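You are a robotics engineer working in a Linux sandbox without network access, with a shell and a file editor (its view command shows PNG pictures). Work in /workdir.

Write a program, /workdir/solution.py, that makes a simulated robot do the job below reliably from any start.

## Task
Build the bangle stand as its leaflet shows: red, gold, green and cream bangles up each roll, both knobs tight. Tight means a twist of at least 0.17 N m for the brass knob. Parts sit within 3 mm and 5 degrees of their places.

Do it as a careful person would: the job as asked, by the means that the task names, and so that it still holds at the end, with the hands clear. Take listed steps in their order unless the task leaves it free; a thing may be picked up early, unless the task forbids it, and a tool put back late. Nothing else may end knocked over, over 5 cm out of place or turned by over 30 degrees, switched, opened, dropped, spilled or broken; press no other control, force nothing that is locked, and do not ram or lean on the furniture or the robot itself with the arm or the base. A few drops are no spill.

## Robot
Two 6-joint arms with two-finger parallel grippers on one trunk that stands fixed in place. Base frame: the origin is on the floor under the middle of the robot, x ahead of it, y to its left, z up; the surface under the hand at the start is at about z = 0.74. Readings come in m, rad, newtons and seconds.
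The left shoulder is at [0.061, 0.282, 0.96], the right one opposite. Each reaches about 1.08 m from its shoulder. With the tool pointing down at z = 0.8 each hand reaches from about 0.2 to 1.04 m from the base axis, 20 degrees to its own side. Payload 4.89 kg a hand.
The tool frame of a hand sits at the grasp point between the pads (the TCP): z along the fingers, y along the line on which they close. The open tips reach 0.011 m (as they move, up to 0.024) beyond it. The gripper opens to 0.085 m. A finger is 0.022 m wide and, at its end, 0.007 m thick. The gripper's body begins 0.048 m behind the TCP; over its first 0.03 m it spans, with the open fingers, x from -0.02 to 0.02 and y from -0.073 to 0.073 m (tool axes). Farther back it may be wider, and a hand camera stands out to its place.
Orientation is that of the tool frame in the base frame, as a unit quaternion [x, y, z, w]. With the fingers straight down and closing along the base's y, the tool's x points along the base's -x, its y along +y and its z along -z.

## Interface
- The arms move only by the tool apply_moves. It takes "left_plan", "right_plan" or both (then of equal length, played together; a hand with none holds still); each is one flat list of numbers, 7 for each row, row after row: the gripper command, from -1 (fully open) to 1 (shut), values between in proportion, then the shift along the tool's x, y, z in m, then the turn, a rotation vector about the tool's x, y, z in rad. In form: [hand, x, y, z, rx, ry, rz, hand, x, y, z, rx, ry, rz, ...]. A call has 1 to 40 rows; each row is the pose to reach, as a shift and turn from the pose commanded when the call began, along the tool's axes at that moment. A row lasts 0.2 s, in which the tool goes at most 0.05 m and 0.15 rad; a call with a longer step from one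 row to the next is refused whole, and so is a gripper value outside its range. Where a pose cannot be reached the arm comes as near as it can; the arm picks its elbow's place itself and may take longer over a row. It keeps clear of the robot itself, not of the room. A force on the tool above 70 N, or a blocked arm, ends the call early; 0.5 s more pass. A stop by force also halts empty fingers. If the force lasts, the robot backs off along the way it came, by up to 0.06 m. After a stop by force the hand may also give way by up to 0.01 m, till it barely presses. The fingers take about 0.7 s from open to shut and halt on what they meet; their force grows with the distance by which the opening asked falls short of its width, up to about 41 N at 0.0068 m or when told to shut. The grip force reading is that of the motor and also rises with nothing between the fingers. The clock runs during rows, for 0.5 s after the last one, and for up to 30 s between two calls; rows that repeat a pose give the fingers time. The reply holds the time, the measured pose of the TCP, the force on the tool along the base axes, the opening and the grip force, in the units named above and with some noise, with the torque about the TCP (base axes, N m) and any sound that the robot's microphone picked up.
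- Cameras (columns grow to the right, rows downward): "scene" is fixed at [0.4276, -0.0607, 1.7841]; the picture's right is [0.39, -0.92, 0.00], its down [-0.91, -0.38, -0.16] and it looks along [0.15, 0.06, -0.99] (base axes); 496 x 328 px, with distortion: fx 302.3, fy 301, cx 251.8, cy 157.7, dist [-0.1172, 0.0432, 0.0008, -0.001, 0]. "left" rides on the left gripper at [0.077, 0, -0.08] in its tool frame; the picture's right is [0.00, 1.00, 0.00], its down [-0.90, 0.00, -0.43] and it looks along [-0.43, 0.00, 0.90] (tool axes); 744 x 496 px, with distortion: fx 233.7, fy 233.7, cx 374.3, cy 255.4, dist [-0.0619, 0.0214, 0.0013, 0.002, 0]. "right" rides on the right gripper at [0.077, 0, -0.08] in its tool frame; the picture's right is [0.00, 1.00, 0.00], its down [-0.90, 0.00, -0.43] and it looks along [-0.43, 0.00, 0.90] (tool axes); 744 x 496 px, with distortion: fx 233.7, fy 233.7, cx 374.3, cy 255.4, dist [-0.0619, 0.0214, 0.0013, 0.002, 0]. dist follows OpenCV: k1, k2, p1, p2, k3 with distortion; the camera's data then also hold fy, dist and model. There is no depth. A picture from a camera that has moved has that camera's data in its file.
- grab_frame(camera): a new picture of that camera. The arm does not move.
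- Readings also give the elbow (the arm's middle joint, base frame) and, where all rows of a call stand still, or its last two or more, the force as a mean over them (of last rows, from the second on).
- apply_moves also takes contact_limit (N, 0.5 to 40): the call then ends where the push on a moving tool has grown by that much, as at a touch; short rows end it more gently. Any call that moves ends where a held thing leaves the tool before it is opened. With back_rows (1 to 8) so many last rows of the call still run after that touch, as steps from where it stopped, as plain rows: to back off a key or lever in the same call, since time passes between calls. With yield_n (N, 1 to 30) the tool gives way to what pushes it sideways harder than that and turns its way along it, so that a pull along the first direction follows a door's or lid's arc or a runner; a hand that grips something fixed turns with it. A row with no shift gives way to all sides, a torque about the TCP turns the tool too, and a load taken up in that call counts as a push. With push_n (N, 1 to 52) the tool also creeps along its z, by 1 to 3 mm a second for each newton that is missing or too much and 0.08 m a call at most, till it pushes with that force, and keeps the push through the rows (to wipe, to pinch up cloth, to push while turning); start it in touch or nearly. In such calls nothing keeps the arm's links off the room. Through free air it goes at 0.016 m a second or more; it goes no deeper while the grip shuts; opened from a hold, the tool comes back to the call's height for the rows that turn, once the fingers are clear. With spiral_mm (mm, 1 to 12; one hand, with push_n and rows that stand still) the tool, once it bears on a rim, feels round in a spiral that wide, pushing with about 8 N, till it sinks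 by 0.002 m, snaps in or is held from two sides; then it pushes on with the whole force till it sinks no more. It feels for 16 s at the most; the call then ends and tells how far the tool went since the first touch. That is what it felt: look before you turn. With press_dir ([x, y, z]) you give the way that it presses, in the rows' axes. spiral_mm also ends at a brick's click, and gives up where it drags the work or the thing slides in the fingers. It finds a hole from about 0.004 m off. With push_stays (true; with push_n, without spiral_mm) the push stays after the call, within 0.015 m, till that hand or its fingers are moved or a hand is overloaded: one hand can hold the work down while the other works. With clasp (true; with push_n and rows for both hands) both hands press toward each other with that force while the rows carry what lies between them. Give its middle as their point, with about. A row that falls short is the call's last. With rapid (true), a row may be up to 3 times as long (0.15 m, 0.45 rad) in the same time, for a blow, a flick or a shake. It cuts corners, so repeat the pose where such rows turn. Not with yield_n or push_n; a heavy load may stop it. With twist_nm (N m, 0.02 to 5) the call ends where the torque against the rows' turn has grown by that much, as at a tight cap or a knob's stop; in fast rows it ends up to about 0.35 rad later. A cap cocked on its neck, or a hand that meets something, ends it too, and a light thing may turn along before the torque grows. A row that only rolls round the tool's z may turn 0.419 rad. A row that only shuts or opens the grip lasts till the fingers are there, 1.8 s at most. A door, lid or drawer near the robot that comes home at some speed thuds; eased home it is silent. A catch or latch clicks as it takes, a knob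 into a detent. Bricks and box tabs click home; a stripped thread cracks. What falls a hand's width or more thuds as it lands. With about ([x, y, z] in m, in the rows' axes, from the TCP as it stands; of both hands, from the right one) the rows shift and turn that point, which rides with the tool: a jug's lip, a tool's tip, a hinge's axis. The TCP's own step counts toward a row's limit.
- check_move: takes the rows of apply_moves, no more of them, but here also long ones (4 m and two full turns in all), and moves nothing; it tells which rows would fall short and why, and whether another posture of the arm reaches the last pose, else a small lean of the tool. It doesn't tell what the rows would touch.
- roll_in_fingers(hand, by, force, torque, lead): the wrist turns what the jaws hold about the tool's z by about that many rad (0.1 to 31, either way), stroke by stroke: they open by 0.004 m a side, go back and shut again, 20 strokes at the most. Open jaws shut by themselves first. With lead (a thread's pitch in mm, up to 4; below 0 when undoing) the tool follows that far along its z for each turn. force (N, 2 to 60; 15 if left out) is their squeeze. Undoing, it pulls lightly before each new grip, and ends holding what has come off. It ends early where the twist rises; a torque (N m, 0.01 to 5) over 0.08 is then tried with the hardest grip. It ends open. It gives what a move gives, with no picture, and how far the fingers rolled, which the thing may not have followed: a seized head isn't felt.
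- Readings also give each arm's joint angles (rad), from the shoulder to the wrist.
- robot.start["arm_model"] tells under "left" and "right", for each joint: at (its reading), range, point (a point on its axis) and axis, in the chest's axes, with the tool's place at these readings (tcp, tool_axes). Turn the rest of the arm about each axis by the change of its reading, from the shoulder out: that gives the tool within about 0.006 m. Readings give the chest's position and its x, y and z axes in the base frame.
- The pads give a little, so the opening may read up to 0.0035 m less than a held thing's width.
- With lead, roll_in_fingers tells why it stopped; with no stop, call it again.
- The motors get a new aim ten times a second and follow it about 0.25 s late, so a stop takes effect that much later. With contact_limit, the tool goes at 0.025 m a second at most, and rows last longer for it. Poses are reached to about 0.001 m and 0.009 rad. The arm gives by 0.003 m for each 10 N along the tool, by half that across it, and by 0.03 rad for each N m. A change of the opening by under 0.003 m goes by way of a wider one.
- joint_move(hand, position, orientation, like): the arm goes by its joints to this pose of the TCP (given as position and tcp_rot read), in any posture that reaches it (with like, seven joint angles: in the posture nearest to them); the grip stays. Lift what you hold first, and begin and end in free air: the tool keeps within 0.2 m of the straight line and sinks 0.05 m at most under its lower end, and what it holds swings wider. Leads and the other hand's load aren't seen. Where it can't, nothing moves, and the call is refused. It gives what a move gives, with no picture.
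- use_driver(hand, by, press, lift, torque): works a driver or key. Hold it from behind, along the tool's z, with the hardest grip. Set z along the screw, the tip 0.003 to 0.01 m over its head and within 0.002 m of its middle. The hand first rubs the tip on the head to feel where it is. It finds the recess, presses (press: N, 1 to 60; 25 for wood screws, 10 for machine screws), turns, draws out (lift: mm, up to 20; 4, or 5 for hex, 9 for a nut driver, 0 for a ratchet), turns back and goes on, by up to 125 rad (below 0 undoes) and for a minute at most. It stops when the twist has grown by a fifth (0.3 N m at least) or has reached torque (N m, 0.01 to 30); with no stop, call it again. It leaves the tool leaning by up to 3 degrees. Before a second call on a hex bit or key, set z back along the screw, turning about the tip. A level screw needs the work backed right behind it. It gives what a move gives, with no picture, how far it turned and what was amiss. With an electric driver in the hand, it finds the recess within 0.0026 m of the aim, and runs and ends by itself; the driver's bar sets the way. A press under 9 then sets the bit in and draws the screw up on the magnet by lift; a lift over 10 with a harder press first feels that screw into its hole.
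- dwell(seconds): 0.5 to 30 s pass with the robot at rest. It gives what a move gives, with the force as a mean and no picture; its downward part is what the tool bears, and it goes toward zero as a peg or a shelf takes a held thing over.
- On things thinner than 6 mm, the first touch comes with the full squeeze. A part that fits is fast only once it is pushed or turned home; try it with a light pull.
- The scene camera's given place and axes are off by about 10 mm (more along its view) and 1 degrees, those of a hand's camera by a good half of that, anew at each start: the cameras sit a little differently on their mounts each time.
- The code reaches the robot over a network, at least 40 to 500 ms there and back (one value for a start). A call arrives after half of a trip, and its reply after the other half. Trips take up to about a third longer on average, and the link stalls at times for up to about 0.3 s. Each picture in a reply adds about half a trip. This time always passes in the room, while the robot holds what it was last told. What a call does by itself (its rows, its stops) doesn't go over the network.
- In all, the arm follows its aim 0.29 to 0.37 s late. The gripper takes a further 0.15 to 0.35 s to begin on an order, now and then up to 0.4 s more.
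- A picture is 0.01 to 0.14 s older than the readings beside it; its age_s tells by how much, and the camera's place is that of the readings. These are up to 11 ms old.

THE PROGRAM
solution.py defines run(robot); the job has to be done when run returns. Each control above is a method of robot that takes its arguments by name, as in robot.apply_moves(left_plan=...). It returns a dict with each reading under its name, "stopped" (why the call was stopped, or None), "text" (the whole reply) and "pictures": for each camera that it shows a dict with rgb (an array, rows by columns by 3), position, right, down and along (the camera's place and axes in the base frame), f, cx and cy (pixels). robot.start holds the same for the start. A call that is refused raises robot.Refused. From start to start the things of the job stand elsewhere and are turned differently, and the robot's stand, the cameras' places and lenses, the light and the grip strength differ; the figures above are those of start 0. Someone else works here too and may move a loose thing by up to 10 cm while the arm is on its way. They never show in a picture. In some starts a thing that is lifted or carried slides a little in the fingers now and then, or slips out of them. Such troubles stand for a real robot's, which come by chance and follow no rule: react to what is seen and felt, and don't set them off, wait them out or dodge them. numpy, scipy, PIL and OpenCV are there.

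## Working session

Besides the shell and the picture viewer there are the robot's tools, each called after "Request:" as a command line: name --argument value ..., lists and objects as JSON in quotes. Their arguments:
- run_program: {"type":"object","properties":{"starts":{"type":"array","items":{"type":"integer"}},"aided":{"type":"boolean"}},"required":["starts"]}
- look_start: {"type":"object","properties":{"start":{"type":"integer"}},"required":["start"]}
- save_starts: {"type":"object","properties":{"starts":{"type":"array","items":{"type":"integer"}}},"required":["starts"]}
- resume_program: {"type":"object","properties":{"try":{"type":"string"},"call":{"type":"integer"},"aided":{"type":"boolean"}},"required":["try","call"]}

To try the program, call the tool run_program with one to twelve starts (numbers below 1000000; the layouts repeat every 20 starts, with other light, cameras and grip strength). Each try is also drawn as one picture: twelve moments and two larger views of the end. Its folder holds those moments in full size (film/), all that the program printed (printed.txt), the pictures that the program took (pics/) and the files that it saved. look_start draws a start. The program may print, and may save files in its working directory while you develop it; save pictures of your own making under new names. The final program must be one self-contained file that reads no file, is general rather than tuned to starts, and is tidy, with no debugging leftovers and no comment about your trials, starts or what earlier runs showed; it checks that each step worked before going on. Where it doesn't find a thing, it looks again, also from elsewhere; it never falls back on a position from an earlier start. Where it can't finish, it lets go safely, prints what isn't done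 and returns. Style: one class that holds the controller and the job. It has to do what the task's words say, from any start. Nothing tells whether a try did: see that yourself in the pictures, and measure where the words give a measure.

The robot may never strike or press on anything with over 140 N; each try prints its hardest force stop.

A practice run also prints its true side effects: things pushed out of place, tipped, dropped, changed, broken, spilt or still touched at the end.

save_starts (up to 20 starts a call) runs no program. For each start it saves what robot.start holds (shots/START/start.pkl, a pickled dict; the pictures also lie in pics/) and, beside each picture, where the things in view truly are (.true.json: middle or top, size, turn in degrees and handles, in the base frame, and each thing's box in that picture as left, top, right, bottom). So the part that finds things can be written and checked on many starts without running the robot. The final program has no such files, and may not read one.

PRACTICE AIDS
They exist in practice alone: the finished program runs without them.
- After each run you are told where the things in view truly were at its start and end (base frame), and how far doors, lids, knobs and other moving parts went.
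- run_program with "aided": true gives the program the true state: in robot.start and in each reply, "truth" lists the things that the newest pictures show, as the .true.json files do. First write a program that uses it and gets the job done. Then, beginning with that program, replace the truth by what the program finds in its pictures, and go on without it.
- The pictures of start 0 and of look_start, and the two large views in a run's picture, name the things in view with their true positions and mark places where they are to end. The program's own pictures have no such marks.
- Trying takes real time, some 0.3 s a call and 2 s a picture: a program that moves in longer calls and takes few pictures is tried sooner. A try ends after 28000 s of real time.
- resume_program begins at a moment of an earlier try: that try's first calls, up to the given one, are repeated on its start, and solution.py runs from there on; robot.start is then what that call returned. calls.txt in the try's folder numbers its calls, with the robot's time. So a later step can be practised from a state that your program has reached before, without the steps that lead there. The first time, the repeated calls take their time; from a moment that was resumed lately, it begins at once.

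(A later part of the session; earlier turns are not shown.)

```bash
cd /workdir; ls; wc -l src/*; cat src/e_job.py
```

```text
build.sh
clean.py
dev
pics
runs
shots
solution.py
src
start0
tmp
  152 src/a_head.py
  388 src/b_vision.py
   79 src/c_parts.py
   79 src/d_room.py
  582 src/e_job.py
 1280 total

# -------------------------------------------------------------------------- controller and the job

class BangleStandBuilder:
    """Moves the two arms, keeps track of the things on the table, and builds the stand."""

    def __init__(self, robot):
        self.robot = robot
        self.reading = robot.start
        self.arms = [Record(name=name, side=side, gap=FULL_GAP, calibration=np.zeros(10),
                            offsets=[], table=None, template=None, load=None)
                     for name, side in (("left", 1), ("right", -1))]
        for arm in self.arms:
            arm.aim, arm.parked = self.measured(arm), False
        self.stand = None
        self.loose = []
        self.fitted = []
        self.heights = np.full(GRID.shape[:2], UNSEEN_HEIGHT)
        self.leaflets = np.zeros(GRID.shape[:2])
        self.to_do = [Record(**vars(step), side=side) for step in STEPS for side in step.sides]

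    # ------------------------------------------------------------------------------------ moving

    def measured(self, arm):
        lift = TABLE_HEIGHT + arm.calibration[9]
        return pose(np.array(self.reading[f"{arm.name}_position"]) - lift * UP,
                    Rotation.from_quat(self.reading[f"{arm.name}_tcp_rot"]))

    def send(self, arm, rows, **limits):
        """Plays rows of shifts and turns; True if they were cut short.

        The next move sets out from the measured position.  Orientations are followed through the
        commands, except that a stop resets them to the measured ones, unless it is the hand's touch.
        """
        rows = np.array(rows, float)
        plan = np.c_[np.full(len(rows), 1 - 2 * arm.gap / FULL_GAP), rows]
        self.reading = self.robot.apply_moves(**{f"{arm.name}_plan": plan.ravel().tolist()},
                                              **limits)
        stop = self.reading["stopped"] or ""
        out_of_reach = "out of reach" in self.reading["text"]
        rot = arm.aim.rot * Rotation.from_rotvec(rows[-1, 3:])
        for each in self.arms if stop else [arm]:
            each.aim = self.measured(each)
        if "row's line" in stop or not (stop or out_of_reach):
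            arm.aim.rot = rot
        return bool(stop) or out_of_reach

    def follow(self, arm, poses, **limits):
        """Takes the tool through poses; True if nothing stopped it."""
        for first in range(0, len(poses), 20):
            steps = [relative(arm.aim, goal) for goal in poses[first:first + 20]]
            if self.send(arm, [[*s.centre, *s.rot.as_rotvec()] for s in steps], **limits):
                return False
        return True

    def move(self, arm, goal, stride=0.04):
        return self.follow(arm, path_through([arm.aim, goal], stride) + [goal] * 2)

    def settle(self, arm, goal):
        """Corrects what the last move has left of the way to a pose."""
        for _ in range(3):
            if apart(arm.aim, goal) > 0.0006:
                self.move(arm, goal)

    def feel_down(self, arm, goal, force):
        """Goes slowly toward a pose, ending at a touch; returns how far above it that was."""
        if self.follow(arm, path_through([arm.aim, goal], 0.01), contact_limit=force):
            return 0.0
        return arm.aim.centre[2] - goal.centre[2]

    def set_gap(self, arm, gap):
        if gap != arm.gap:
            arm.gap = gap
            self.send(arm, np.zeros((2, 6)))

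    def rise(self, arm, height=TRAVEL_HEIGHT):
        """Lifts the tool straight up to a height, or as near to it as the arm reaches."""
        rise = min(height - arm.aim.centre[2], headroom(arm.side, arm.aim))
        return rise < 0.001 or self.move(arm, raised(arm.aim, rise), stride=0.03)

    def travel(self, arm, goal):
        """Clears the other hand away and takes this one to a pose; True on arrival."""
        for other in self.arms:
            if other is not arm:
                self.park(other)
        arm.parked = False
        return self.cross_over(arm, goal)

    def park(self, arm):
        if not arm.parked:
            arm.parked = self.cross_over(arm, pose([0.42, 0.45 * arm.side, 0.31], pointing_down()))

    def cross_over(self, arm, goal):
        """Goes over everything on the table, and round the leaflets, to a pose; True on arrival."""
        if not self.rise(arm):
            return False
        room, routes = self.room(), []
        ends = [raised(end, max(TRAVEL_HEIGHT - end.centre[2], 0)) for end in (arm.aim, goal)]
        for lane in (1.2, 0.8, 0.72, 0.64):
            bends = [pose(np.minimum(end.centre, [lane, 9, 9]), end.rot) for end in ends]
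            path = [raised(step, min(headroom(arm.side, step), 0))
                    for step in path_through([ends[0], *bends, ends[1]], 0.035)]
            cost = sum(crowding(room, step, arm.gap) + 0.01 for step in path)
            routes.append((cost, path))
        path = min(routes, key=lambda route: route[0])[1]
        goal = raised(goal, min(headroom(arm.side, goal), 0))
        return self.follow(arm, path_through([arm.aim, *path, goal], 0.045) + [goal] * 2)

    # ----------------------------------------------------------------------------------- looking

    def photograph(self, arm):
        picture = self.robot.grab_frame(camera=arm.name)["pictures"][arm.name]
        axes = np.array([picture["right"], picture["down"], picture["along"]]).T
        rot = Rotation.from_matrix(axes) * CAMERA_TURN.inv()
        told = pose(picture["position"] - rot.apply(CAMERA_PLACE) - TABLE_HEIGHT * UP, rot)
        tone = log_tone(picture["rgb"])
        table = table_tone(tone, arm.table)
        if arm.template is None:
            there = self.measured(arm)
            arm.offsets.append(np.r_[there.centre - told.centre, (there.rot * rot.inv()).as_rotvec()])
            arm.table = table if arm.table is None else arm.table
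        lens = np.array([picture["f"], picture["fy"], picture["cx"] - 0.5, picture["cy"] - 0.5,
                         *picture["dist"][:4]])
        return Record(rgb=picture["rgb"], tone=tone - table, lens=lens, told=told,
                      tool=nudged(told, np.median(arm.offsets, axis=0)),
                      gap=self.reading[f"{arm.name}_finger_gap"])

    def look(self, arm):
        return make_view(self.photograph(arm), arm.calibration)

    def vantage(self, arm, spot, height, back=0.0, angles=(0, 0, 0)):
        """The reachable tool pose nearest to that with the camera over and back from a spot."""
        rot = pointing_down(*np.radians(angles))
        camera = np.r_[spot[:2], height] - about_z(np.radians(angles[0])).apply([back, 0, 0])
        tool = pose(camera - rot.apply(CAMERA_PLACE), rot)
        while headroom(arm.side, tool) < 0.02:
            inward = np.array([0.06, 0.42 * arm.side, tool.centre[2]]) - tool.centre
            tool.centre += 0.005 * inward / np.linalg.norm(inward)
        return tool

    def survey_poses(self, arm):
        spots = ((0.42, 0.2), (0.74, 0.27), (0.55, 0.0), (0.55, 0.42), (0.72, 0.0), (0.3, 0.3))
        return [self.vantage(arm, (x, y * arm.side), 0.38) for x, y in spots]

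    def get_to_know(self, arm):
        """Finds the base, calibrates a hand's camera on it, and returns the views taken."""
        side, shots, top = arm.side, [], None
        for tool in self.survey_poses(arm) * 2:
            self.travel(arm, tool)
            shots.append(self.photograph(arm))
            score, found = find_base(make_view(shots[-1], arm.calibration))
            if score > 0.45 and (top is None or score > best):
                best, top = score, found
            if top is None or len(shots) < 2:
                continue
            close = []
            for height, back, *angles in ((0.38, 0.08, 0, 0, 0), (0.27, 0.06, -70 * side, 0, 0),
                                          (0.28, 0.06, 0, 0, 25), (0.245, 0.06, 0, 0, 0),
                                          (0.225, 0.13, 0, 25, 0), (0.28, 0.06, 0, 0, -25),
                                          (0.27, 0.06, 70 * side, 0, 0)):
                self.move(arm, self.vantage(arm, top.centre, height, back, angles))
                close.append(self.photograph(arm))
                if len(close) == 1:
                    _, top = find_base(make_view(close[0], arm.calibration))
            for shot in shots + close:
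                shot.tool = nudged(shot.told, np.median(arm.offsets, axis=0))
            calibration, top = calibrate(close) or (None, None)
            views = [make_view(shot, calibration) for shot in close + shots] if top else []
            stand = top and measure_stand(views[:len(close)], top)
            if stand:
                arm.calibration, arm.aim = calibration, raised(arm.aim, -calibration[9])
                arm.template = granite_template(views[:len(close)], stand)
                self.stand = stand
                return views[len(close):] + views[:len(close)]
            top = None
        raise RuntimeError("the granite base could not be found and measured")

    def explore(self):
        """Calibrates both hands, lists the loose parts and maps what is in the way."""
        views = []
        for arm in self.arms:
            before = self.stand
            own = self.get_to_know(arm)
            if before and abs(wrap(heading(self.stand.rot) - heading(before.rot))) > np.pi / 2:
                self.stand = compose(self.stand, pose([0, 0, 0], about_z(np.pi)))
                arm.template = arm.template[::-1, ::-1].copy()
            for view in own[:-6]:
                self.take_stock(view, view.camera.centre, 0.32)
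            views += own
        for view in views:
            carve(self.heights, view)
        self.leaflets = leaflet_heights(views, self.stand.centre[0] + 0.05)

    def take_stock(self, view, around, reach):
        """Adds what a view shows to the list of loose parts, and returns the parts it showed."""
        shown = []
        for kind in GRIPS:
            for found in find_parts(view, kind, around, reach):
                known = [part for part in self.loose if part.kind == kind
                         and apart(part.pose, found.pose) < (0.05 if kind == "bar" else 0.02)]
                if found.score < (0.4 if known else 0.62) or self.is_on_base(found.pose):
                    continue
                found.colours *= found.score / np.sum((found.pose.centre - view.camera.centre) ** 2)
                if known:
                    known[0].pose, known[0].colours = found.pose, known[0].colours + found.colours
                else:
                    self.loose.append(found)
                shown.append(known[0] if known else found)
        return shown

    def is_on_base(self, frame):
        return (np.abs(to_frame(self.stand, frame.centre)[:2]) < [0.1, 0.046]).all()

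    def follow_stand(self, arm, view):
        """Updates the stand's pose from a view, or else from elsewhere; True if the view did."""
        def track(view, shift, turn):
            covers = [(kind, relative(self.stand, frame)) for kind, frame in self.on_stand()]
            if arm.load:
                covers.append((arm.load.kind, relative(self.stand, compose(view.tool, arm.load.hold))))
            top = track_granite(view, arm.template, self.stand, covers, shift, turn)
            self.stand = top or self.stand
            return top is not None

        if track(view, 0.012, 0.05):
            return True
        for back, yaw in ((0.06, 0), (0.12, 60), (0.12, -60), (0.18, 0)):
            self.travel(arm, self.vantage(arm, self.stand.centre, 0.36, back, (yaw, 0, 0)))
            view = self.look(arm)
            if track(view, 0.012, 0.05) or track(view, 0.13, np.pi):
                return False
        raise RuntimeError("the stand could not be found again")

    def on_stand(self):
        """Kinds and poses of the rods and of the parts that are fitted."""
        return ([("rod", self.spot(side, (BASE_TOP + ROD_TOP) / 2)) for side in (-1, 1)]
                + [(step.kind, self.spot(step.side, step.height)) for step in self.fitted])

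    def room(self, without=None):
        """Room at each level, counting all that is known to stand on the table but for one part."""
        heights = self.heights.copy()
        things = [(part.kind, part.pose) for part in self.loose if part is not without]
        if without:
            heights[footprint(SHAPES[without.kind], without.pose, 0.008)] = 0
        if self.stand:
            heights[footprint(SHAPES["base"], self.stand, 0.008)] = 0
            things += [("base", raised(self.stand, -BASE_TOP / 2))] + self.on_stand()
        for kind, frame in things:
            top = frame.centre[2] + SHAPES[kind].half
            heights = np.maximum(heights, top * footprint(SHAPES[kind], frame, 0.001))
        return room_at_levels(np.maximum(heights, self.leaflets))

    def spot(self, side, height):
        """The pose at a height on a rod, or midway between the rods."""
        return compose(self.stand, pose([side * ROD_OFFSET, 0, height - BASE_TOP]))

    # ----------------------------------------------------------------------------------- picking

    def candidates(self, step):
        """The listed parts that would do for a step, the surest first."""
        parts = [part for part in self.loose if part.kind == step.kind]
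        if step.colour is None:
            return parts
        index = COLOURS.index(step.colour)
        parts = [part for part in parts if part.colours[index] >= 0.7 * part.colours.max()]
        return sorted(parts, key=lambda part: -part.colours[index] / (part.colours.sum() + 1e-9))

    def search(self, step):
        """Looks over the table till a part for this step is listed."""
        for first, last in ((0, 2), (2, 6)):
            for arm in sorted(self.arms, key=lambda arm: arm.parked):
                for tool in self.survey_poses(arm)[first:last]:
                    if self.candidates(step):
                        return
                    self.travel(arm, tool)
                    view = self.look(arm)
                    self.take_stock(view, view.camera.centre, 0.32)
                    carve(self.heights, view)

    @staticmethod
    def yaws_for(kind, frame):
        if kind != "bar":
            return np.linspace(-MAX_YAW, MAX_YAW, 17)
        yaws = wrap(heading(frame.rot) + np.array([0, np.pi]))
        return yaws[np.abs(yaws) < MAX_YAW]

    @staticmethod
    def grasp_pose(part, yaw, pitch):
        grip, rot = GRIPS[part.kind], pointing_down(yaw, pitch)
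        held_spot = np.r_[part.pose.centre[:2], grip.height + 0.008 * np.sin(pitch)]
        return pose(held_spot - rot.apply([0, 0, grip.depth]), rot)

    def plan_grasp(self, part, step, arms):
        """The arm, yaw and pitch with most room for taking a part and bringing it to its place."""
        room, grip, plans = self.room(without=part), GRIPS[part.kind], []
        for arm in arms:
            for pitch in (0, 0.12, 0.24, 0.36):
                hold = relative(self.grasp_pose(part, 0, pitch), pose(part.pose.centre))
                load = Record(kind=part.kind, hold=hold)
                if not self.placings(arm, load, step):
                    continue
                for yaw in self.yaws_for(part.kind, part.pose):
                    tool = self.grasp_pose(part, yaw, pitch)
                    if headroom(arm.side, tool) > ROD_TOP + 0.02:
                        cost = (crowding(room, tool, grip.width + 0.014) + 4 * pitch
                                + 0.05 * yaw ** 2 + 0.1 * arm.parked
                                + 4 * max(-arm.side * part.pose.centre[1], 0))
                        plans.append((cost, arm, yaw, pitch))
        return min(plans, key=lambda plan: plan[0])[1:] if plans else None

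    def pick(self, part, step):
        """Takes a part off the table; returns the arm that holds it, or None."""
        grip, shape = GRIPS[part.kind], SHAPES[part.kind]
        plan = self.plan_grasp(part, step, self.arms)
        if not plan:
            raise RuntimeError(f"a {part.kind} lies out of reach")
        arm, yaw, pitch = plan
        self.set_gap(arm, grip.width + 0.014)
        for _ in range(3):
            tool = self.grasp_pose(part, yaw, pitch)
            self.travel(arm, raised(tool, TRAVEL_HEIGHT - tool.centre[2]))
            view, listed = self.look(arm), part.pose
            shown = self.take_stock(view, part.pose.centre, 0.16)
            carve(self.heights, view)
            if not any(part is other for other in shown):
                self.loose = [other for other in self.loose if other is not part]
                return None
            if apart(listed, part.pose) < 0.006:
                break
        else:
            return None
        if part.kind == "bar":
            yaw += wrap(heading(part.pose.rot) - yaw, np.pi)
        clear = 2 * shape.half - grip.height + 0.025
        if self.feel_down(arm, raised(self.grasp_pose(part, yaw, pitch), clear), 8) > 0.004:
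            return self.back_off(arm)
        self.move(arm, arm.aim)
        if not self.look_closely(arm, part) or not any(part is p for p in self.candidates(step)):
            return self.back_off(arm)
        if part.kind == "bar":
            yaw += wrap(heading(part.pose.rot) - yaw, np.pi)
        tool = self.grasp_pose(part, yaw, pitch)
        self.move(arm, raised(tool, clear))
        if self.feel_down(arm, tool, 8) > 0.002:
            return self.back_off(arm)
        self.set_gap(arm, grip.width - 0.0055)
        view = self.has_grip(arm, part.kind) and self.look_closely(arm, part)
        if not view:
            self.set_gap(arm, grip.width + 0.014)
            return self.back_off(arm)
        turn = wrap(heading(part.pose.rot) - yaw, np.pi) if part.kind == "bar" else 0
        hold = relative(view.tool, pose(part.pose.centre, about_z(yaw + turn)))
        arm.load = Record(kind=part.kind, colours=part.colours, hold=hold)
        self.loose = [other for other in self.loose if other is not part]
        return arm

    def back_off(self, arm):
        self.rise(arm)

    def look_closely(self, arm, part):
        """Refines a listed part's pose and colour; returns the view, or None if it isn't there."""
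        view, shape = self.look(arm), SHAPES[part.kind]
        moves = table_moves(0.005, 0.06 if part.kind == "bar" else 0)
        frame, support = fit_outline([view], shape, part.pose, moves)
        if support < 0.5:
            return None
        part.pose = frame
        if part.kind == "bangle":
            part.colours = part.colours + bangle_colours(view, frame) / 0.15 ** 2
        return view

    def has_grip(self, arm, kind):
        return abs(self.reading[f"{arm.name}_finger_gap"] - GRIPS[kind].width) < 0.003

    # ----------------------------------------------------------------------------------- placing

    def placings(self, arm, load, step):
        """Reachable pairs of tool poses that have the load over its place, and in it."""
        place, pairs = self.spot(step.side, step.height), []
        hover = ROD_TOP + 0.015 + SHAPES[load.kind].half - step.height
        for yaw in self.yaws_for(load.kind, place):
            tool = compose(pose(place.centre, about_z(yaw)), inverse(load.hold))
            if headroom(arm.side, tool) > hover:
                pairs.append((raised(tool, hover), tool))
        return pairs

    def lowest(self, load, step):
        """How far above its place a load is when the palm comes to the rod's tip."""
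        return max(ROD_TOP - PALM_DEPTH - load.hold.centre[2] - step.height, 0) \
            if load.kind == "bangle" else 0.0

    def check_load(self, arm, view):
        """Measures whether the load has slid in the fingers; False if it isn't seen there."""
        load = arm.load
        x, y, z = view.tool.rot.as_matrix().T
        moves = [np.r_[0.01 * x, 0, 0, 0], np.r_[0.01 * z, 0, 0, 0], np.r_[0, 0, 0, 0.3 * y]]
        frame, support = fit_outline([view], SHAPES[load.kind], compose(view.tool, load.hold), moves)
        hold = relative(view.tool, frame)
        sight = (hold.centre - CAMERA_PLACE) / np.linalg.norm(hold.centre - CAMERA_PLACE)
        shift = hold.centre - load.hold.centre
        slid = (np.linalg.norm(np.cross(shift, sight)) > 0.0009 or abs(shift @ sight) > 0.004
                or (hold.rot * load.hold.rot.inv()).magnitude() > 0.07)
        if support > 0.5 and slid:
            load.hold = hold
        return support > 0.5

    def place(self, arm, step):
        """Brings the load to its place and lets go of it there; True if it did."""
        load, room = arm.load, self.room()
        for attempt in range(8):
            if not self.has_grip(arm, load.kind):
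                return False
            options = self.placings(arm, load, step)
            if not options:
                return False
            over, tool = min(options, key=lambda pair: (
                crowding(room, raised(pair[1], self.lowest(load, step)), arm.gap + 0.018)
                + 0.05 * tool_angles(pair[1].rot)[0] ** 2
                + 0.1 * (attempt > 0) * (pair[1].rot * arm.aim.rot.inv()).magnitude()))
            change = relative(arm.aim, over)
            if attempt and np.linalg.norm(change.centre) < 0.004 and change.rot.magnitude() < 0.06:
                if self.seat(arm, over, tool, self.lowest(load, step)):
                    self.let_go(arm, over.centre[2])
                    return True
                self.move(arm, over, stride=0.01)
            elif attempt and np.linalg.norm(change.centre) < 0.02 and change.rot.magnitude() < 0.3:
                self.move(arm, over, stride=0.01)
            elif not self.travel(arm, over):
                continue
            view = self.look(arm)
            if not self.check_load(arm, view):
                return False
            if not self.follow_stand(arm, view):
                room = self.room()
        return False

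    def seat(self, arm, over, tool, short):
        """Lowers the load from over its place, feeling round if it catches; True once it is down."""
        self.move(arm, over)
        for _ in range(3):
            beyond = 0.0 if short else 0.002
            if self.feel_down(arm, raised(tool, short - beyond), 5) < beyond + 0.0025:
                return self.has_grip(arm, arm.load.kind)
            if arm.load.kind == "bangle" or not self.has_grip(arm, arm.load.kind):
                return False
            before = self.measured(arm).centre[2]
            self.send(arm, np.zeros((4, 6)), push_n=6, spiral_mm=3,
                      press_dir=arm.aim.rot.inv().apply(-UP).tolist())
            if before - self.measured(arm).centre[2] < 0.0015:
                return False
            tool = pose([*arm.aim.centre[:2], tool.centre[2]], arm.aim.rot)
        return False

    def let_go(self, arm, height):
        self.set_gap(arm, GRIPS[arm.load.kind].width + 0.012)
        arm.load = None
        self.rise(arm, height)

    def set_down(self, arm):
        """Puts the load on a free spot of the table, from where it can be taken again."""
        load, shape = arm.load, SHAPES[arm.load.kind]
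        x, y = GRID[..., 0], GRID[..., 1]
        lack = np.maximum(shape.radius + shape.core.max() + 0.04 - self.room()[0], 0)
        cost = 10 * lack + np.hypot(x - 0.5, y - 0.15 * arm.side)
        spot = pose(GRID.reshape(-1, 3)[cost.argmin()] + shape.half * UP)
        tool = compose(spot, inverse(load.hold))
        self.travel(arm, raised(tool, ROD_TOP + 0.02))
        if self.has_grip(arm, load.kind):
            self.feel_down(arm, raised(tool, -0.015), 4)
            self.loose.append(Record(kind=load.kind, pose=spot, colours=load.colours))
        self.let_go(arm, TRAVEL_HEIGHT)

    def is_fitted(self, arm, step):
        """Looks whether the part of a step sits in its place."""
        view = self.look(arm)
        self.follow_stand(arm, view)
        place = self.spot(step.side, step.height)
        frame, support = fit_outline([view], SHAPES[step.kind], place, table_moves(0.004))
        return support > 0.2

    # ---------------------------------------------------------------------------------- screwing

    def spin(self, arm, angle, step, lead=0.0, **limits):
        """Turns the tool about its own axis, clockwise from above; tells of a stop."""
        angles = np.linspace(0, angle, int(np.ceil(abs(angle) / step)) + 1)[1:]
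        return self.send(arm, [[0, 0, lead * a, 0, 0, a] for a in angles], **limits)

    def take_knob(self, arm, side, height, yaw, gap):
        """Sets the fingers anew on a knob, on the line of its rod."""
        grip = GRIPS["knob"]
        self.set_gap(arm, grip.width + 0.01)
        now = tool_angles(arm.aim.rot)[0]
        self.spin(arm, now - yaw, 0.41)
        tool = pose(self.spot(side, height + grip.depth).centre, pointing_down(yaw))
        self.follow(arm, path_through([arm.aim, tool], 0.01))
        self.set_gap(arm, gap)

    def tighten(self, arm, step):
        """Screws a knob down stroke by stroke and makes it tight; True if the twist showed it."""
        grip, height = GRIPS["knob"], step.height
        tool = pose(self.spot(step.side, height + grip.depth).centre, pointing_down())
        if headroom(arm.side, tool) < 0.025:
            arm = max(self.arms, key=lambda other: headroom(other.side, tool))
        self.set_gap(arm, grip.width + 0.01)
        self.travel(arm, raised(tool, 0.025))
        self.feel_down(arm, tool, 8)
        for _ in range(15):
            self.take_knob(arm, step.side, height, MAX_YAW, grip.width - 0.003)
            resisted = self.spin(arm, 2 * MAX_YAW, 0.41, THREAD_LEAD, twist_nm=0.1)
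            turned = MAX_YAW - tool_angles(arm.aim.rot)[0]
            height = max(height - THREAD_LEAD * turned, KNOB_TIGHT_HEIGHT)
            if resisted and height < KNOB_TIGHT_HEIGHT + 0.0015:
                break
        for yaw in (0.4, 0.55, 0.25, 0.4):
            self.take_knob(arm, step.side, height, yaw, 0.0)
            tight = self.draw_up(arm)
            if tight:
                break
        self.set_gap(arm, grip.width + 0.01)
        self.rise(arm, tool.centre[2] + 0.025)
        view = self.look(arm)
        self.follow_stand(arm, view)
        fit_outline([view], SHAPES["knob"], self.spot(step.side, 0.126), [[0, 0, 0.008, 0, 0, 0]])
        return tight

    def draw_up(self, arm):
        """Turns a firmly held knob on in small steps; True once it resists with enough torque."""
        torques = [0.0]
        for _ in range(20):
            self.spin(arm, 0.04, 0.02)
            torques.append(self.reading[f"{arm.name}_ft_torque"][2])
            if min(torques[-2:]) > KNOB_TORQUE:
                return True
        return False

    # ----------------------------------------------------------------------------------- the job

    def fit_next(self):
        """One attempt at the next part in the leaflet's order; True if it is then in place."""
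        first = self.to_do[0]
        self.search(first)
        parts = self.candidates(first)
        if not parts:
            raise RuntimeError(f"no {self.name_of(first)} was found")
        step = min((step for step in self.to_do if step.height == first.height),
                   key=lambda step: apart(self.spot(step.side, 0), parts[0].pose))
        arm = self.pick(parts[0], step)
        if not arm:
            return False
        if not self.place(arm, step):
            if self.has_grip(arm, step.kind):
                self.set_down(arm)
            else:
                self.let_go(arm, TRAVEL_HEIGHT)
            return False
        if not self.is_fitted(arm, step):
            return False
        if step.kind == "knob" and not self.tighten(arm, step):
            raise RuntimeError("a knob did not become tight")
        self.to_do = [other for other in self.to_do if other is not step]
        self.fitted.append(step)
        return True

    @staticmethod
    def name_of(step):
        return f"{step.colour} {step.kind}" if step.colour else step.kind

    def build(self):
        try:
            self.explore()
            while self.to_do:
                if not any(self.fit_next() for _ in range(8)):
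                    raise RuntimeError(f"the {self.name_of(self.to_do[0])} could not be fitted")
        except (RuntimeError, self.robot.Refused) as trouble:
            print(f"Stopped: {trouble}. Not done:", ", ".join(map(self.name_of, self.to_do)))
        for arm in self.arms:
            if arm.load:
                self.set_down(arm)
            self.park(arm)


def run(robot):
    BangleStandBuilder(robot).build()
```

```bash
cd /workdir; cat src/a_head.py src/c_parts.py src/d_room.py
```

```text
"""Builds the bangle stand: two rolls, four colours of bangles, the bar and two tight knobs.

Everything is measured with the hand cameras, which are first calibrated on the speckles of the
granite base.  Positions are in the robot's base axes, with heights counted from the table top.
"""
from types import SimpleNamespace as Record

import cv2
import numpy as np
from scipy.optimize import least_squares
from scipy.spatial.transform import Rotation

UP = np.array([0.0, 0.0, 1.0])
LEVEL = Rotation.identity()

# The robot.
TABLE_HEIGHT = 0.74
CAMERA_PLACE = np.array([0.077, 0.0, -0.08])
CAMERA_TURN = Rotation.from_euler("xyz", [-25.5, 0, 90], degrees=True)
FULL_GAP = 0.085
PALM_DEPTH = 0.046
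TRAVEL_HEIGHT = 0.215
MAX_YAW = 1.9

# The stand.
BASE_TOP = 0.022
ROD_TOP = 0.124
ROD_OFFSET = 0.052
COLOURS = ("red", "gold", "green", "cream")
KNOB_TIGHT_HEIGHT = 0.123
THREAD_LEAD = 0.00125 / (2 * np.pi)
KNOB_TORQUE = 0.26

# The leaflet's steps: kind of part, colour, height of its middle, and on which rods it goes.
STEPS = ([Record(kind="roll", colour=None, height=0.061, sides=(-1, 1))]
         + [Record(kind="bangle", colour=colour, height=0.029 + 0.014 * level, sides=(-1, 1))
            for level, colour in enumerate(COLOURS)]
         + [Record(kind="bar", colour=None, height=0.106, sides=(0,)),
            Record(kind="knob", colour=None, height=0.130, sides=(-1, 1))])

# How parts are held: the gap they leave, the height of the spot that is held, and how far that
# spot lies beyond the tool's grasp point.
GRIPS = {"roll": Record(width=0.050, height=0.062, depth=0.0),
         "bangle": Record(width=0.0625, height=0.007, depth=0.016),
         "bar": Record(width=0.028, height=0.006, depth=0.020),
         "knob": Record(width=0.0265, height=0.011, depth=0.0185)}


# ---------------------------------------------------------------------------------- shapes, poses

def solid(profile, core=(0.0, 0.0), bore=0.0, holes=(0.0,)):
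    """A body made of (radius, height) rings round a rectangular core, with holes along its x."""
    angles = (np.arange(48) + 0.5) * np.pi / 24
    circle = np.c_[np.cos(angles), np.sin(angles)]
    rings = [np.c_[r * circle + np.sign(circle) * core, np.full(48, z)] for r, z in profile]
    return Record(rings=rings, circle=circle, core=np.array(core), bore=bore,
                  holes=holes if bore else (), half=-profile[0][1], rim=profile[-1][1],
                  radius=max(r for r, _ in profile), thin=bore > profile[-1][1])


SHAPES = {
    "base": solid([(0.020, -0.011), (0.020, 0.011)], core=(0.080, 0.026)),
    "rod": solid([(0.0035, -0.051), (0.0035, 0.0505), (0.003, 0.051)]),
    "roll": solid([(0.0247, -0.039), (0.0247, 0.027), (0.0189, 0.039)], bore=0.0044),
    "bangle": solid([(0.0305, -0.007), (0.0313, 0.0055)], bore=0.027),
    "bar": solid([(0.012, -0.006), (0.012, 0.006)], core=(0.0627, 0.0014), bore=0.0044,
                 holes=(-ROD_OFFSET, ROD_OFFSET)),
    "knob": solid([(0.009, -0.011), (0.0133, -0.002), (0.0133, 0.007), (0.0105, 0.011)]),
}


def pose(centre, rot=LEVEL):
    return Record(centre=np.array(centre, float), rot=rot)


def about_z(angle):
    return Rotation.from_rotvec(angle * UP)


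def heading(rot):
    x, y, _ = rot.apply([1.0, 0.0, 0.0])
    return np.arctan2(y, x)


def wrap(angle, period=2 * np.pi):
    return (angle + period / 2) % period - period / 2


def to_world(frame, points):
    return frame.centre + np.asarray(points, float) @ frame.rot.as_matrix().T


def to_frame(frame, points):
    return (np.asarray(points, float) - frame.centre) @ frame.rot.as_matrix()


def compose(outer, inner):
    return pose(to_world(outer, inner.centre), outer.rot * inner.rot)


def relative(outer, other):
    return pose(to_frame(outer, other.centre), outer.rot.inv() * other.rot)


def inverse(frame):
    return relative(frame, pose([0, 0, 0]))


def raised(frame, rise):
    return pose(frame.centre + rise * UP, frame.rot)


def apart(one, other):
    """Level distance between two poses."""
    return np.hypot(*(one.centre - other.centre)[:2])


def nudged(frame, twist):
    return pose(frame.centre + twist[:3], Rotation.from_rotvec(twist[3:]) * frame.rot)


def ramp(value, low, high):
    return np.clip((value - low) / (high - low), 0, 1)


def pointing_down(yaw=0.0, pitch=0.0, roll=0.0):
    """Tool orientation; at yaw 0 the camera is on the robot's side, and pitch leans away from it."""
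    return Rotation.from_euler("ZYX", [yaw, -pitch, roll]) * Rotation.from_quat([0, 1, 0, 0])


def tool_angles(rot):
    """The yaw, pitch and roll that pointing_down takes."""
    return (rot * pointing_down().inv()).as_euler("ZYX") * [1, -1, 1]


def path_through(corners, stride):
    """Tool poses in short steps from the first corner through the others."""
    poses = []
    for start, end in zip(corners, corners[1:]):
        angles, shift = tool_angles(start.rot), end.centre - start.centre
        turn = tool_angles(end.rot) - angles
        count = int(np.ceil(max(np.linalg.norm(shift) / stride, np.abs(turn).sum() / 0.14) - 0.01))
        poses += [pose(start.centre + share * shift, pointing_down(*angles + share * turn))
                  for share in np.arange(1, count + 1) / max(count, 1)]
    return poses


def headroom(side, tool):
    """How much higher the tool of the arm on this side could be; below zero it is out of reach."""
    x, y, z = to_world(tool, [0, 0, -0.242]) - [0.06, 0.42 * side, 0.96 - TABLE_HEIGHT]
    out = np.sqrt(max(x * x + y * y - 0.134 ** 2, 0)) - 0.1
    return np.sqrt(0.809 ** 2 - out ** 2) - z if out < 0.809 else -1.0

# -------------------------------------------------------------------------------- the loose parts

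def propose(view, kind, around, reach):
    """Rough poses where parts of a kind may stand upright on the table, the likeliest first."""
    shape, step = SHAPES[kind], 0.002
    ground = plane_grid(pose([*around[:2], 0]), reach, reach, step)
    levels = {"roll": (0.003, 0.066), "knob": (0.008, 0.019)}.get(kind, (0.003, 0.011))
    likeness = np.min([evidence(sample(view, view.tone, ground + z * UP), kind) for z in levels], 0)
    likeness = np.float32(likeness * in_sight(view, ground + shape.half * UP))
    yaws = np.radians(np.arange(0, 180, 6)) if kind == "bar" else [0.0]
    scores = np.array([cv2.filter2D(likeness, -1, footprint_filter(shape, yaw, step, 0.005))
                       for yaw in yaws])
    best = scores.max(0)
    rows, columns = np.nonzero((best > 0.25) & (best == cv2.dilate(best, np.ones((13, 13)))))
    order = np.argsort(-best[rows, columns])[:16 if kind == "bangle" else 6]
    return [pose(ground[y, x] + shape.half * UP, about_z(yaws[scores[:, y, x].argmax()]))
            for y, x in zip(rows[order], columns[order])]


def tones_beside(view, shape, frame):
    """Tones just inside and just outside a shape's silhouette."""
    points, normals, _, silhouette = outline(view, shape, frame)
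    if silhouette.sum() < 10:
        return None
    pixels = project(view, to_world(frame, points[silhouette]))
    scale = view.lens[0] / np.linalg.norm(frame.centre - view.camera.centre)
    inward = scale * (0.0017 if shape.thin else 0.004)
    return [read_pixels(view.tone, pixels + shift * normals[silhouette])
            for shift in (-inward, 2 + scale * 0.004)]


def bangle_colours(view, frame):
    """How much a bangle's rim and inner wall look like each of the four colours."""
    shape = SHAPES["bangle"]
    eye = to_frame(frame, view.camera.centre)
    near = np.sign(eye[2]) * shape.half
    far_side = shape.circle[shape.circle @ eye[:2] < -0.5 * np.hypot(*eye[:2])]
    points = to_world(frame, np.vstack(
        [np.c_[0.0287 * shape.circle, np.full(len(shape.circle), near)]]
        + [np.c_[shape.bore * far_side, np.full(len(far_side), z * near)] for z in (0.5, 0, -0.3)]))
    points = points[in_sight(view, points)]
    if len(points) < 10:
        return np.zeros(4)
    red, blue, _ = sample(view, view.tone, points).T
    vivid = [ramp(np.percentile(red + np.minimum(blue, 0), 75), 0.05, 0.25),
             ramp(np.percentile(-blue, 75), 0.12, 0.35),
             ramp(np.percentile(-red, 75), 0.17, 0.35)]
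    vivid[1] *= 1 - vivid[2]
    return np.array(vivid + [1 - max(vivid)])


def judge_part(view, kind, frame, support):
    """From 0 to 1: how surely a fitted outline is a whole part of this kind."""
    tones = tones_beside(view, SHAPES[kind], frame)
    if tones is None:
        return 0.0
    inside, outside = tones
    whole = in_sight(view, to_world(frame, np.vstack(SHAPES[kind].rings))).mean()
    contrast = evidence(inside, kind).mean() - evidence(outside, kind).mean()
    on_table = 1 - evidence(outside, "anything").mean()
    if kind == "bangle":
        hole = sample(view, view.tone, plane_grid(frame, 0.009, 0.009, 0.003))
        contrast = min(contrast, 1 - evidence(hole, "anything").mean())
    return support * ramp(contrast, 0, 0.5) * ramp(on_table, 0.15, 0.4) * ramp(whole, 0.6, 0.95)


def find_parts(view, kind, around, reach):
    """The parts of a kind that stand upright on the table within reach of a point."""
    parts = []
    for guess in propose(view, kind, around, reach):
        moves = table_moves(0.006, 0.1 if kind == "bar" else 0)
        frame, support = fit_outline([view], SHAPES[kind], guess, moves)
        score = judge_part(view, kind, frame, support)
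        if score > 0.2:
            colours = bangle_colours(view, frame) if kind == "bangle" else np.zeros(4)
            parts.append(Record(kind=kind, pose=frame, score=score, colours=colours))
    return parts


# ----------------------------------------------------------------------------- what is in the way

GRID_STEP = 0.005
GRID = plane_grid(pose([0.7, 0, 0]), 0.5, 0.75, GRID_STEP)
LEVELS = np.array([0, 8, 16, 30, 45, 65, 85, 110, 135, 160, 190, 220, 250]) / 1000
UNSEEN_HEIGHT = 0.11
LEAFLET_LEAN = 0.74
LEAFLET_HEIGHT = 0.27


def seen_through(view, points):
    """Which points lie in front of bare table in a view, and so are in free air."""
    if view.bare is None:
        bare = (evidence(view.tone, "anything") < 0.5) & (view.tone[..., 2] > -1)
        view.bare = cv2.morphologyEx(np.uint8(bare), cv2.MORPH_OPEN, np.ones((5, 5))) > 0
    free = in_sight(view, points) & (points[..., 2] < view.camera.centre[2] - 0.03)
    columns, rows = np.round(project(view, points[free])).astype(int).T
    free[free.copy()] = view.bare[rows, columns]
    return free


def carve(heights, view):
    """Lowers a height map wherever the view shows free air."""
    for level in LEVELS[LEVELS < UNSEEN_HEIGHT]:
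        higher = heights > level
        free = seen_through(view, GRID[higher] + level * UP)
        heights[higher] = np.where(free, level, heights[higher])


def leaflet_heights(views, beyond):
    """Height map of the leaflets, which lean away from the robot over table that can be seen."""
    foot = GRID[..., 0] > beyond
    for level in (0, 0.04, 0.08):
        for view in views:
            foot[foot.copy()] = ~seen_through(view, GRID[foot] + [LEAFLET_LEAN * level, 0, level])
    foot = cv2.morphologyEx(np.uint8(foot), cv2.MORPH_CLOSE, np.ones((5, 3)))
    foot = cv2.morphologyEx(foot, cv2.MORPH_OPEN, np.ones((21, 3)))
    depth = GRID_STEP * np.cumsum(np.maximum.accumulate(foot, axis=1), axis=1)
    return np.minimum(depth / LEAFLET_LEAN + 0.015 * (depth > 0), LEAFLET_HEIGHT)


def footprint(shape, frame, margin):
    local = np.abs(to_frame(frame, GRID)[..., :2])
    return np.linalg.norm(np.maximum(local - shape.core, 0), axis=-1) < shape.radius + margin


def room_at_levels(heights):
    """For each level, the distance from each cell to the nearest thing that stands higher."""
    def distance(mask):
        return cv2.distanceTransform(np.uint8(mask), cv2.DIST_L2, 5).clip(0, 1000)

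    return GRID_STEP * np.array([distance(heights <= z) - distance(heights > z) for z in LEVELS])


def hand_outline(gap):
    """Points on the underside of a hand, in its tool frame, and the room wanted round each."""
    half, tip = gap / 2, finger_reach(gap)
    ring = SHAPES["rod"].circle[::6]
    fingers = [(half + 0.001, tip), (half + 0.008, tip), (half + 0.02, -0.02)]
    points = [(x, side * y, z) for x in (-0.011, 0.011) for side in (-1, 1) for y, z in fingers]
    points += [(x, side * max(half + 0.031, 0.063), -0.04)
               for x in (-0.018, 0, 0.018) for side in (-1, 1)]
    points += [(x, y, -0.055) for x in (0.055, 0.1) for y in (-0.025, 0.025)]
    points += [(*(radius * direction), z)
               for radius, z in ((0.045, -0.07), (0.06, -0.17)) for direction in ring]
    points = np.array(points)
    return points, np.where(points[:, 2] > -0.03, 0.015, 0.03)


def crowding(room, tool, gap):
    """How badly a hand at this pose lacks room; about 1 for each point that touches something."""
    local, wanted = hand_outline(gap)
    points = to_world(tool, local)
    cells = np.round((points - GRID[0, 0])[:, :2] / GRID_STEP).astype(int)
    columns, rows = np.clip(cells, 0, np.array(GRID.shape[1::-1]) - 1).T
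    levels = np.maximum(np.searchsorted(LEVELS, points[:, 2] - 0.003) - 1, 0)
    lack = np.clip(1 - room[levels, rows, columns] / wanted, 0, 2)
    return (lack ** 2) @ (points[:, 2] < LEAFLET_HEIGHT + 0.01)
```

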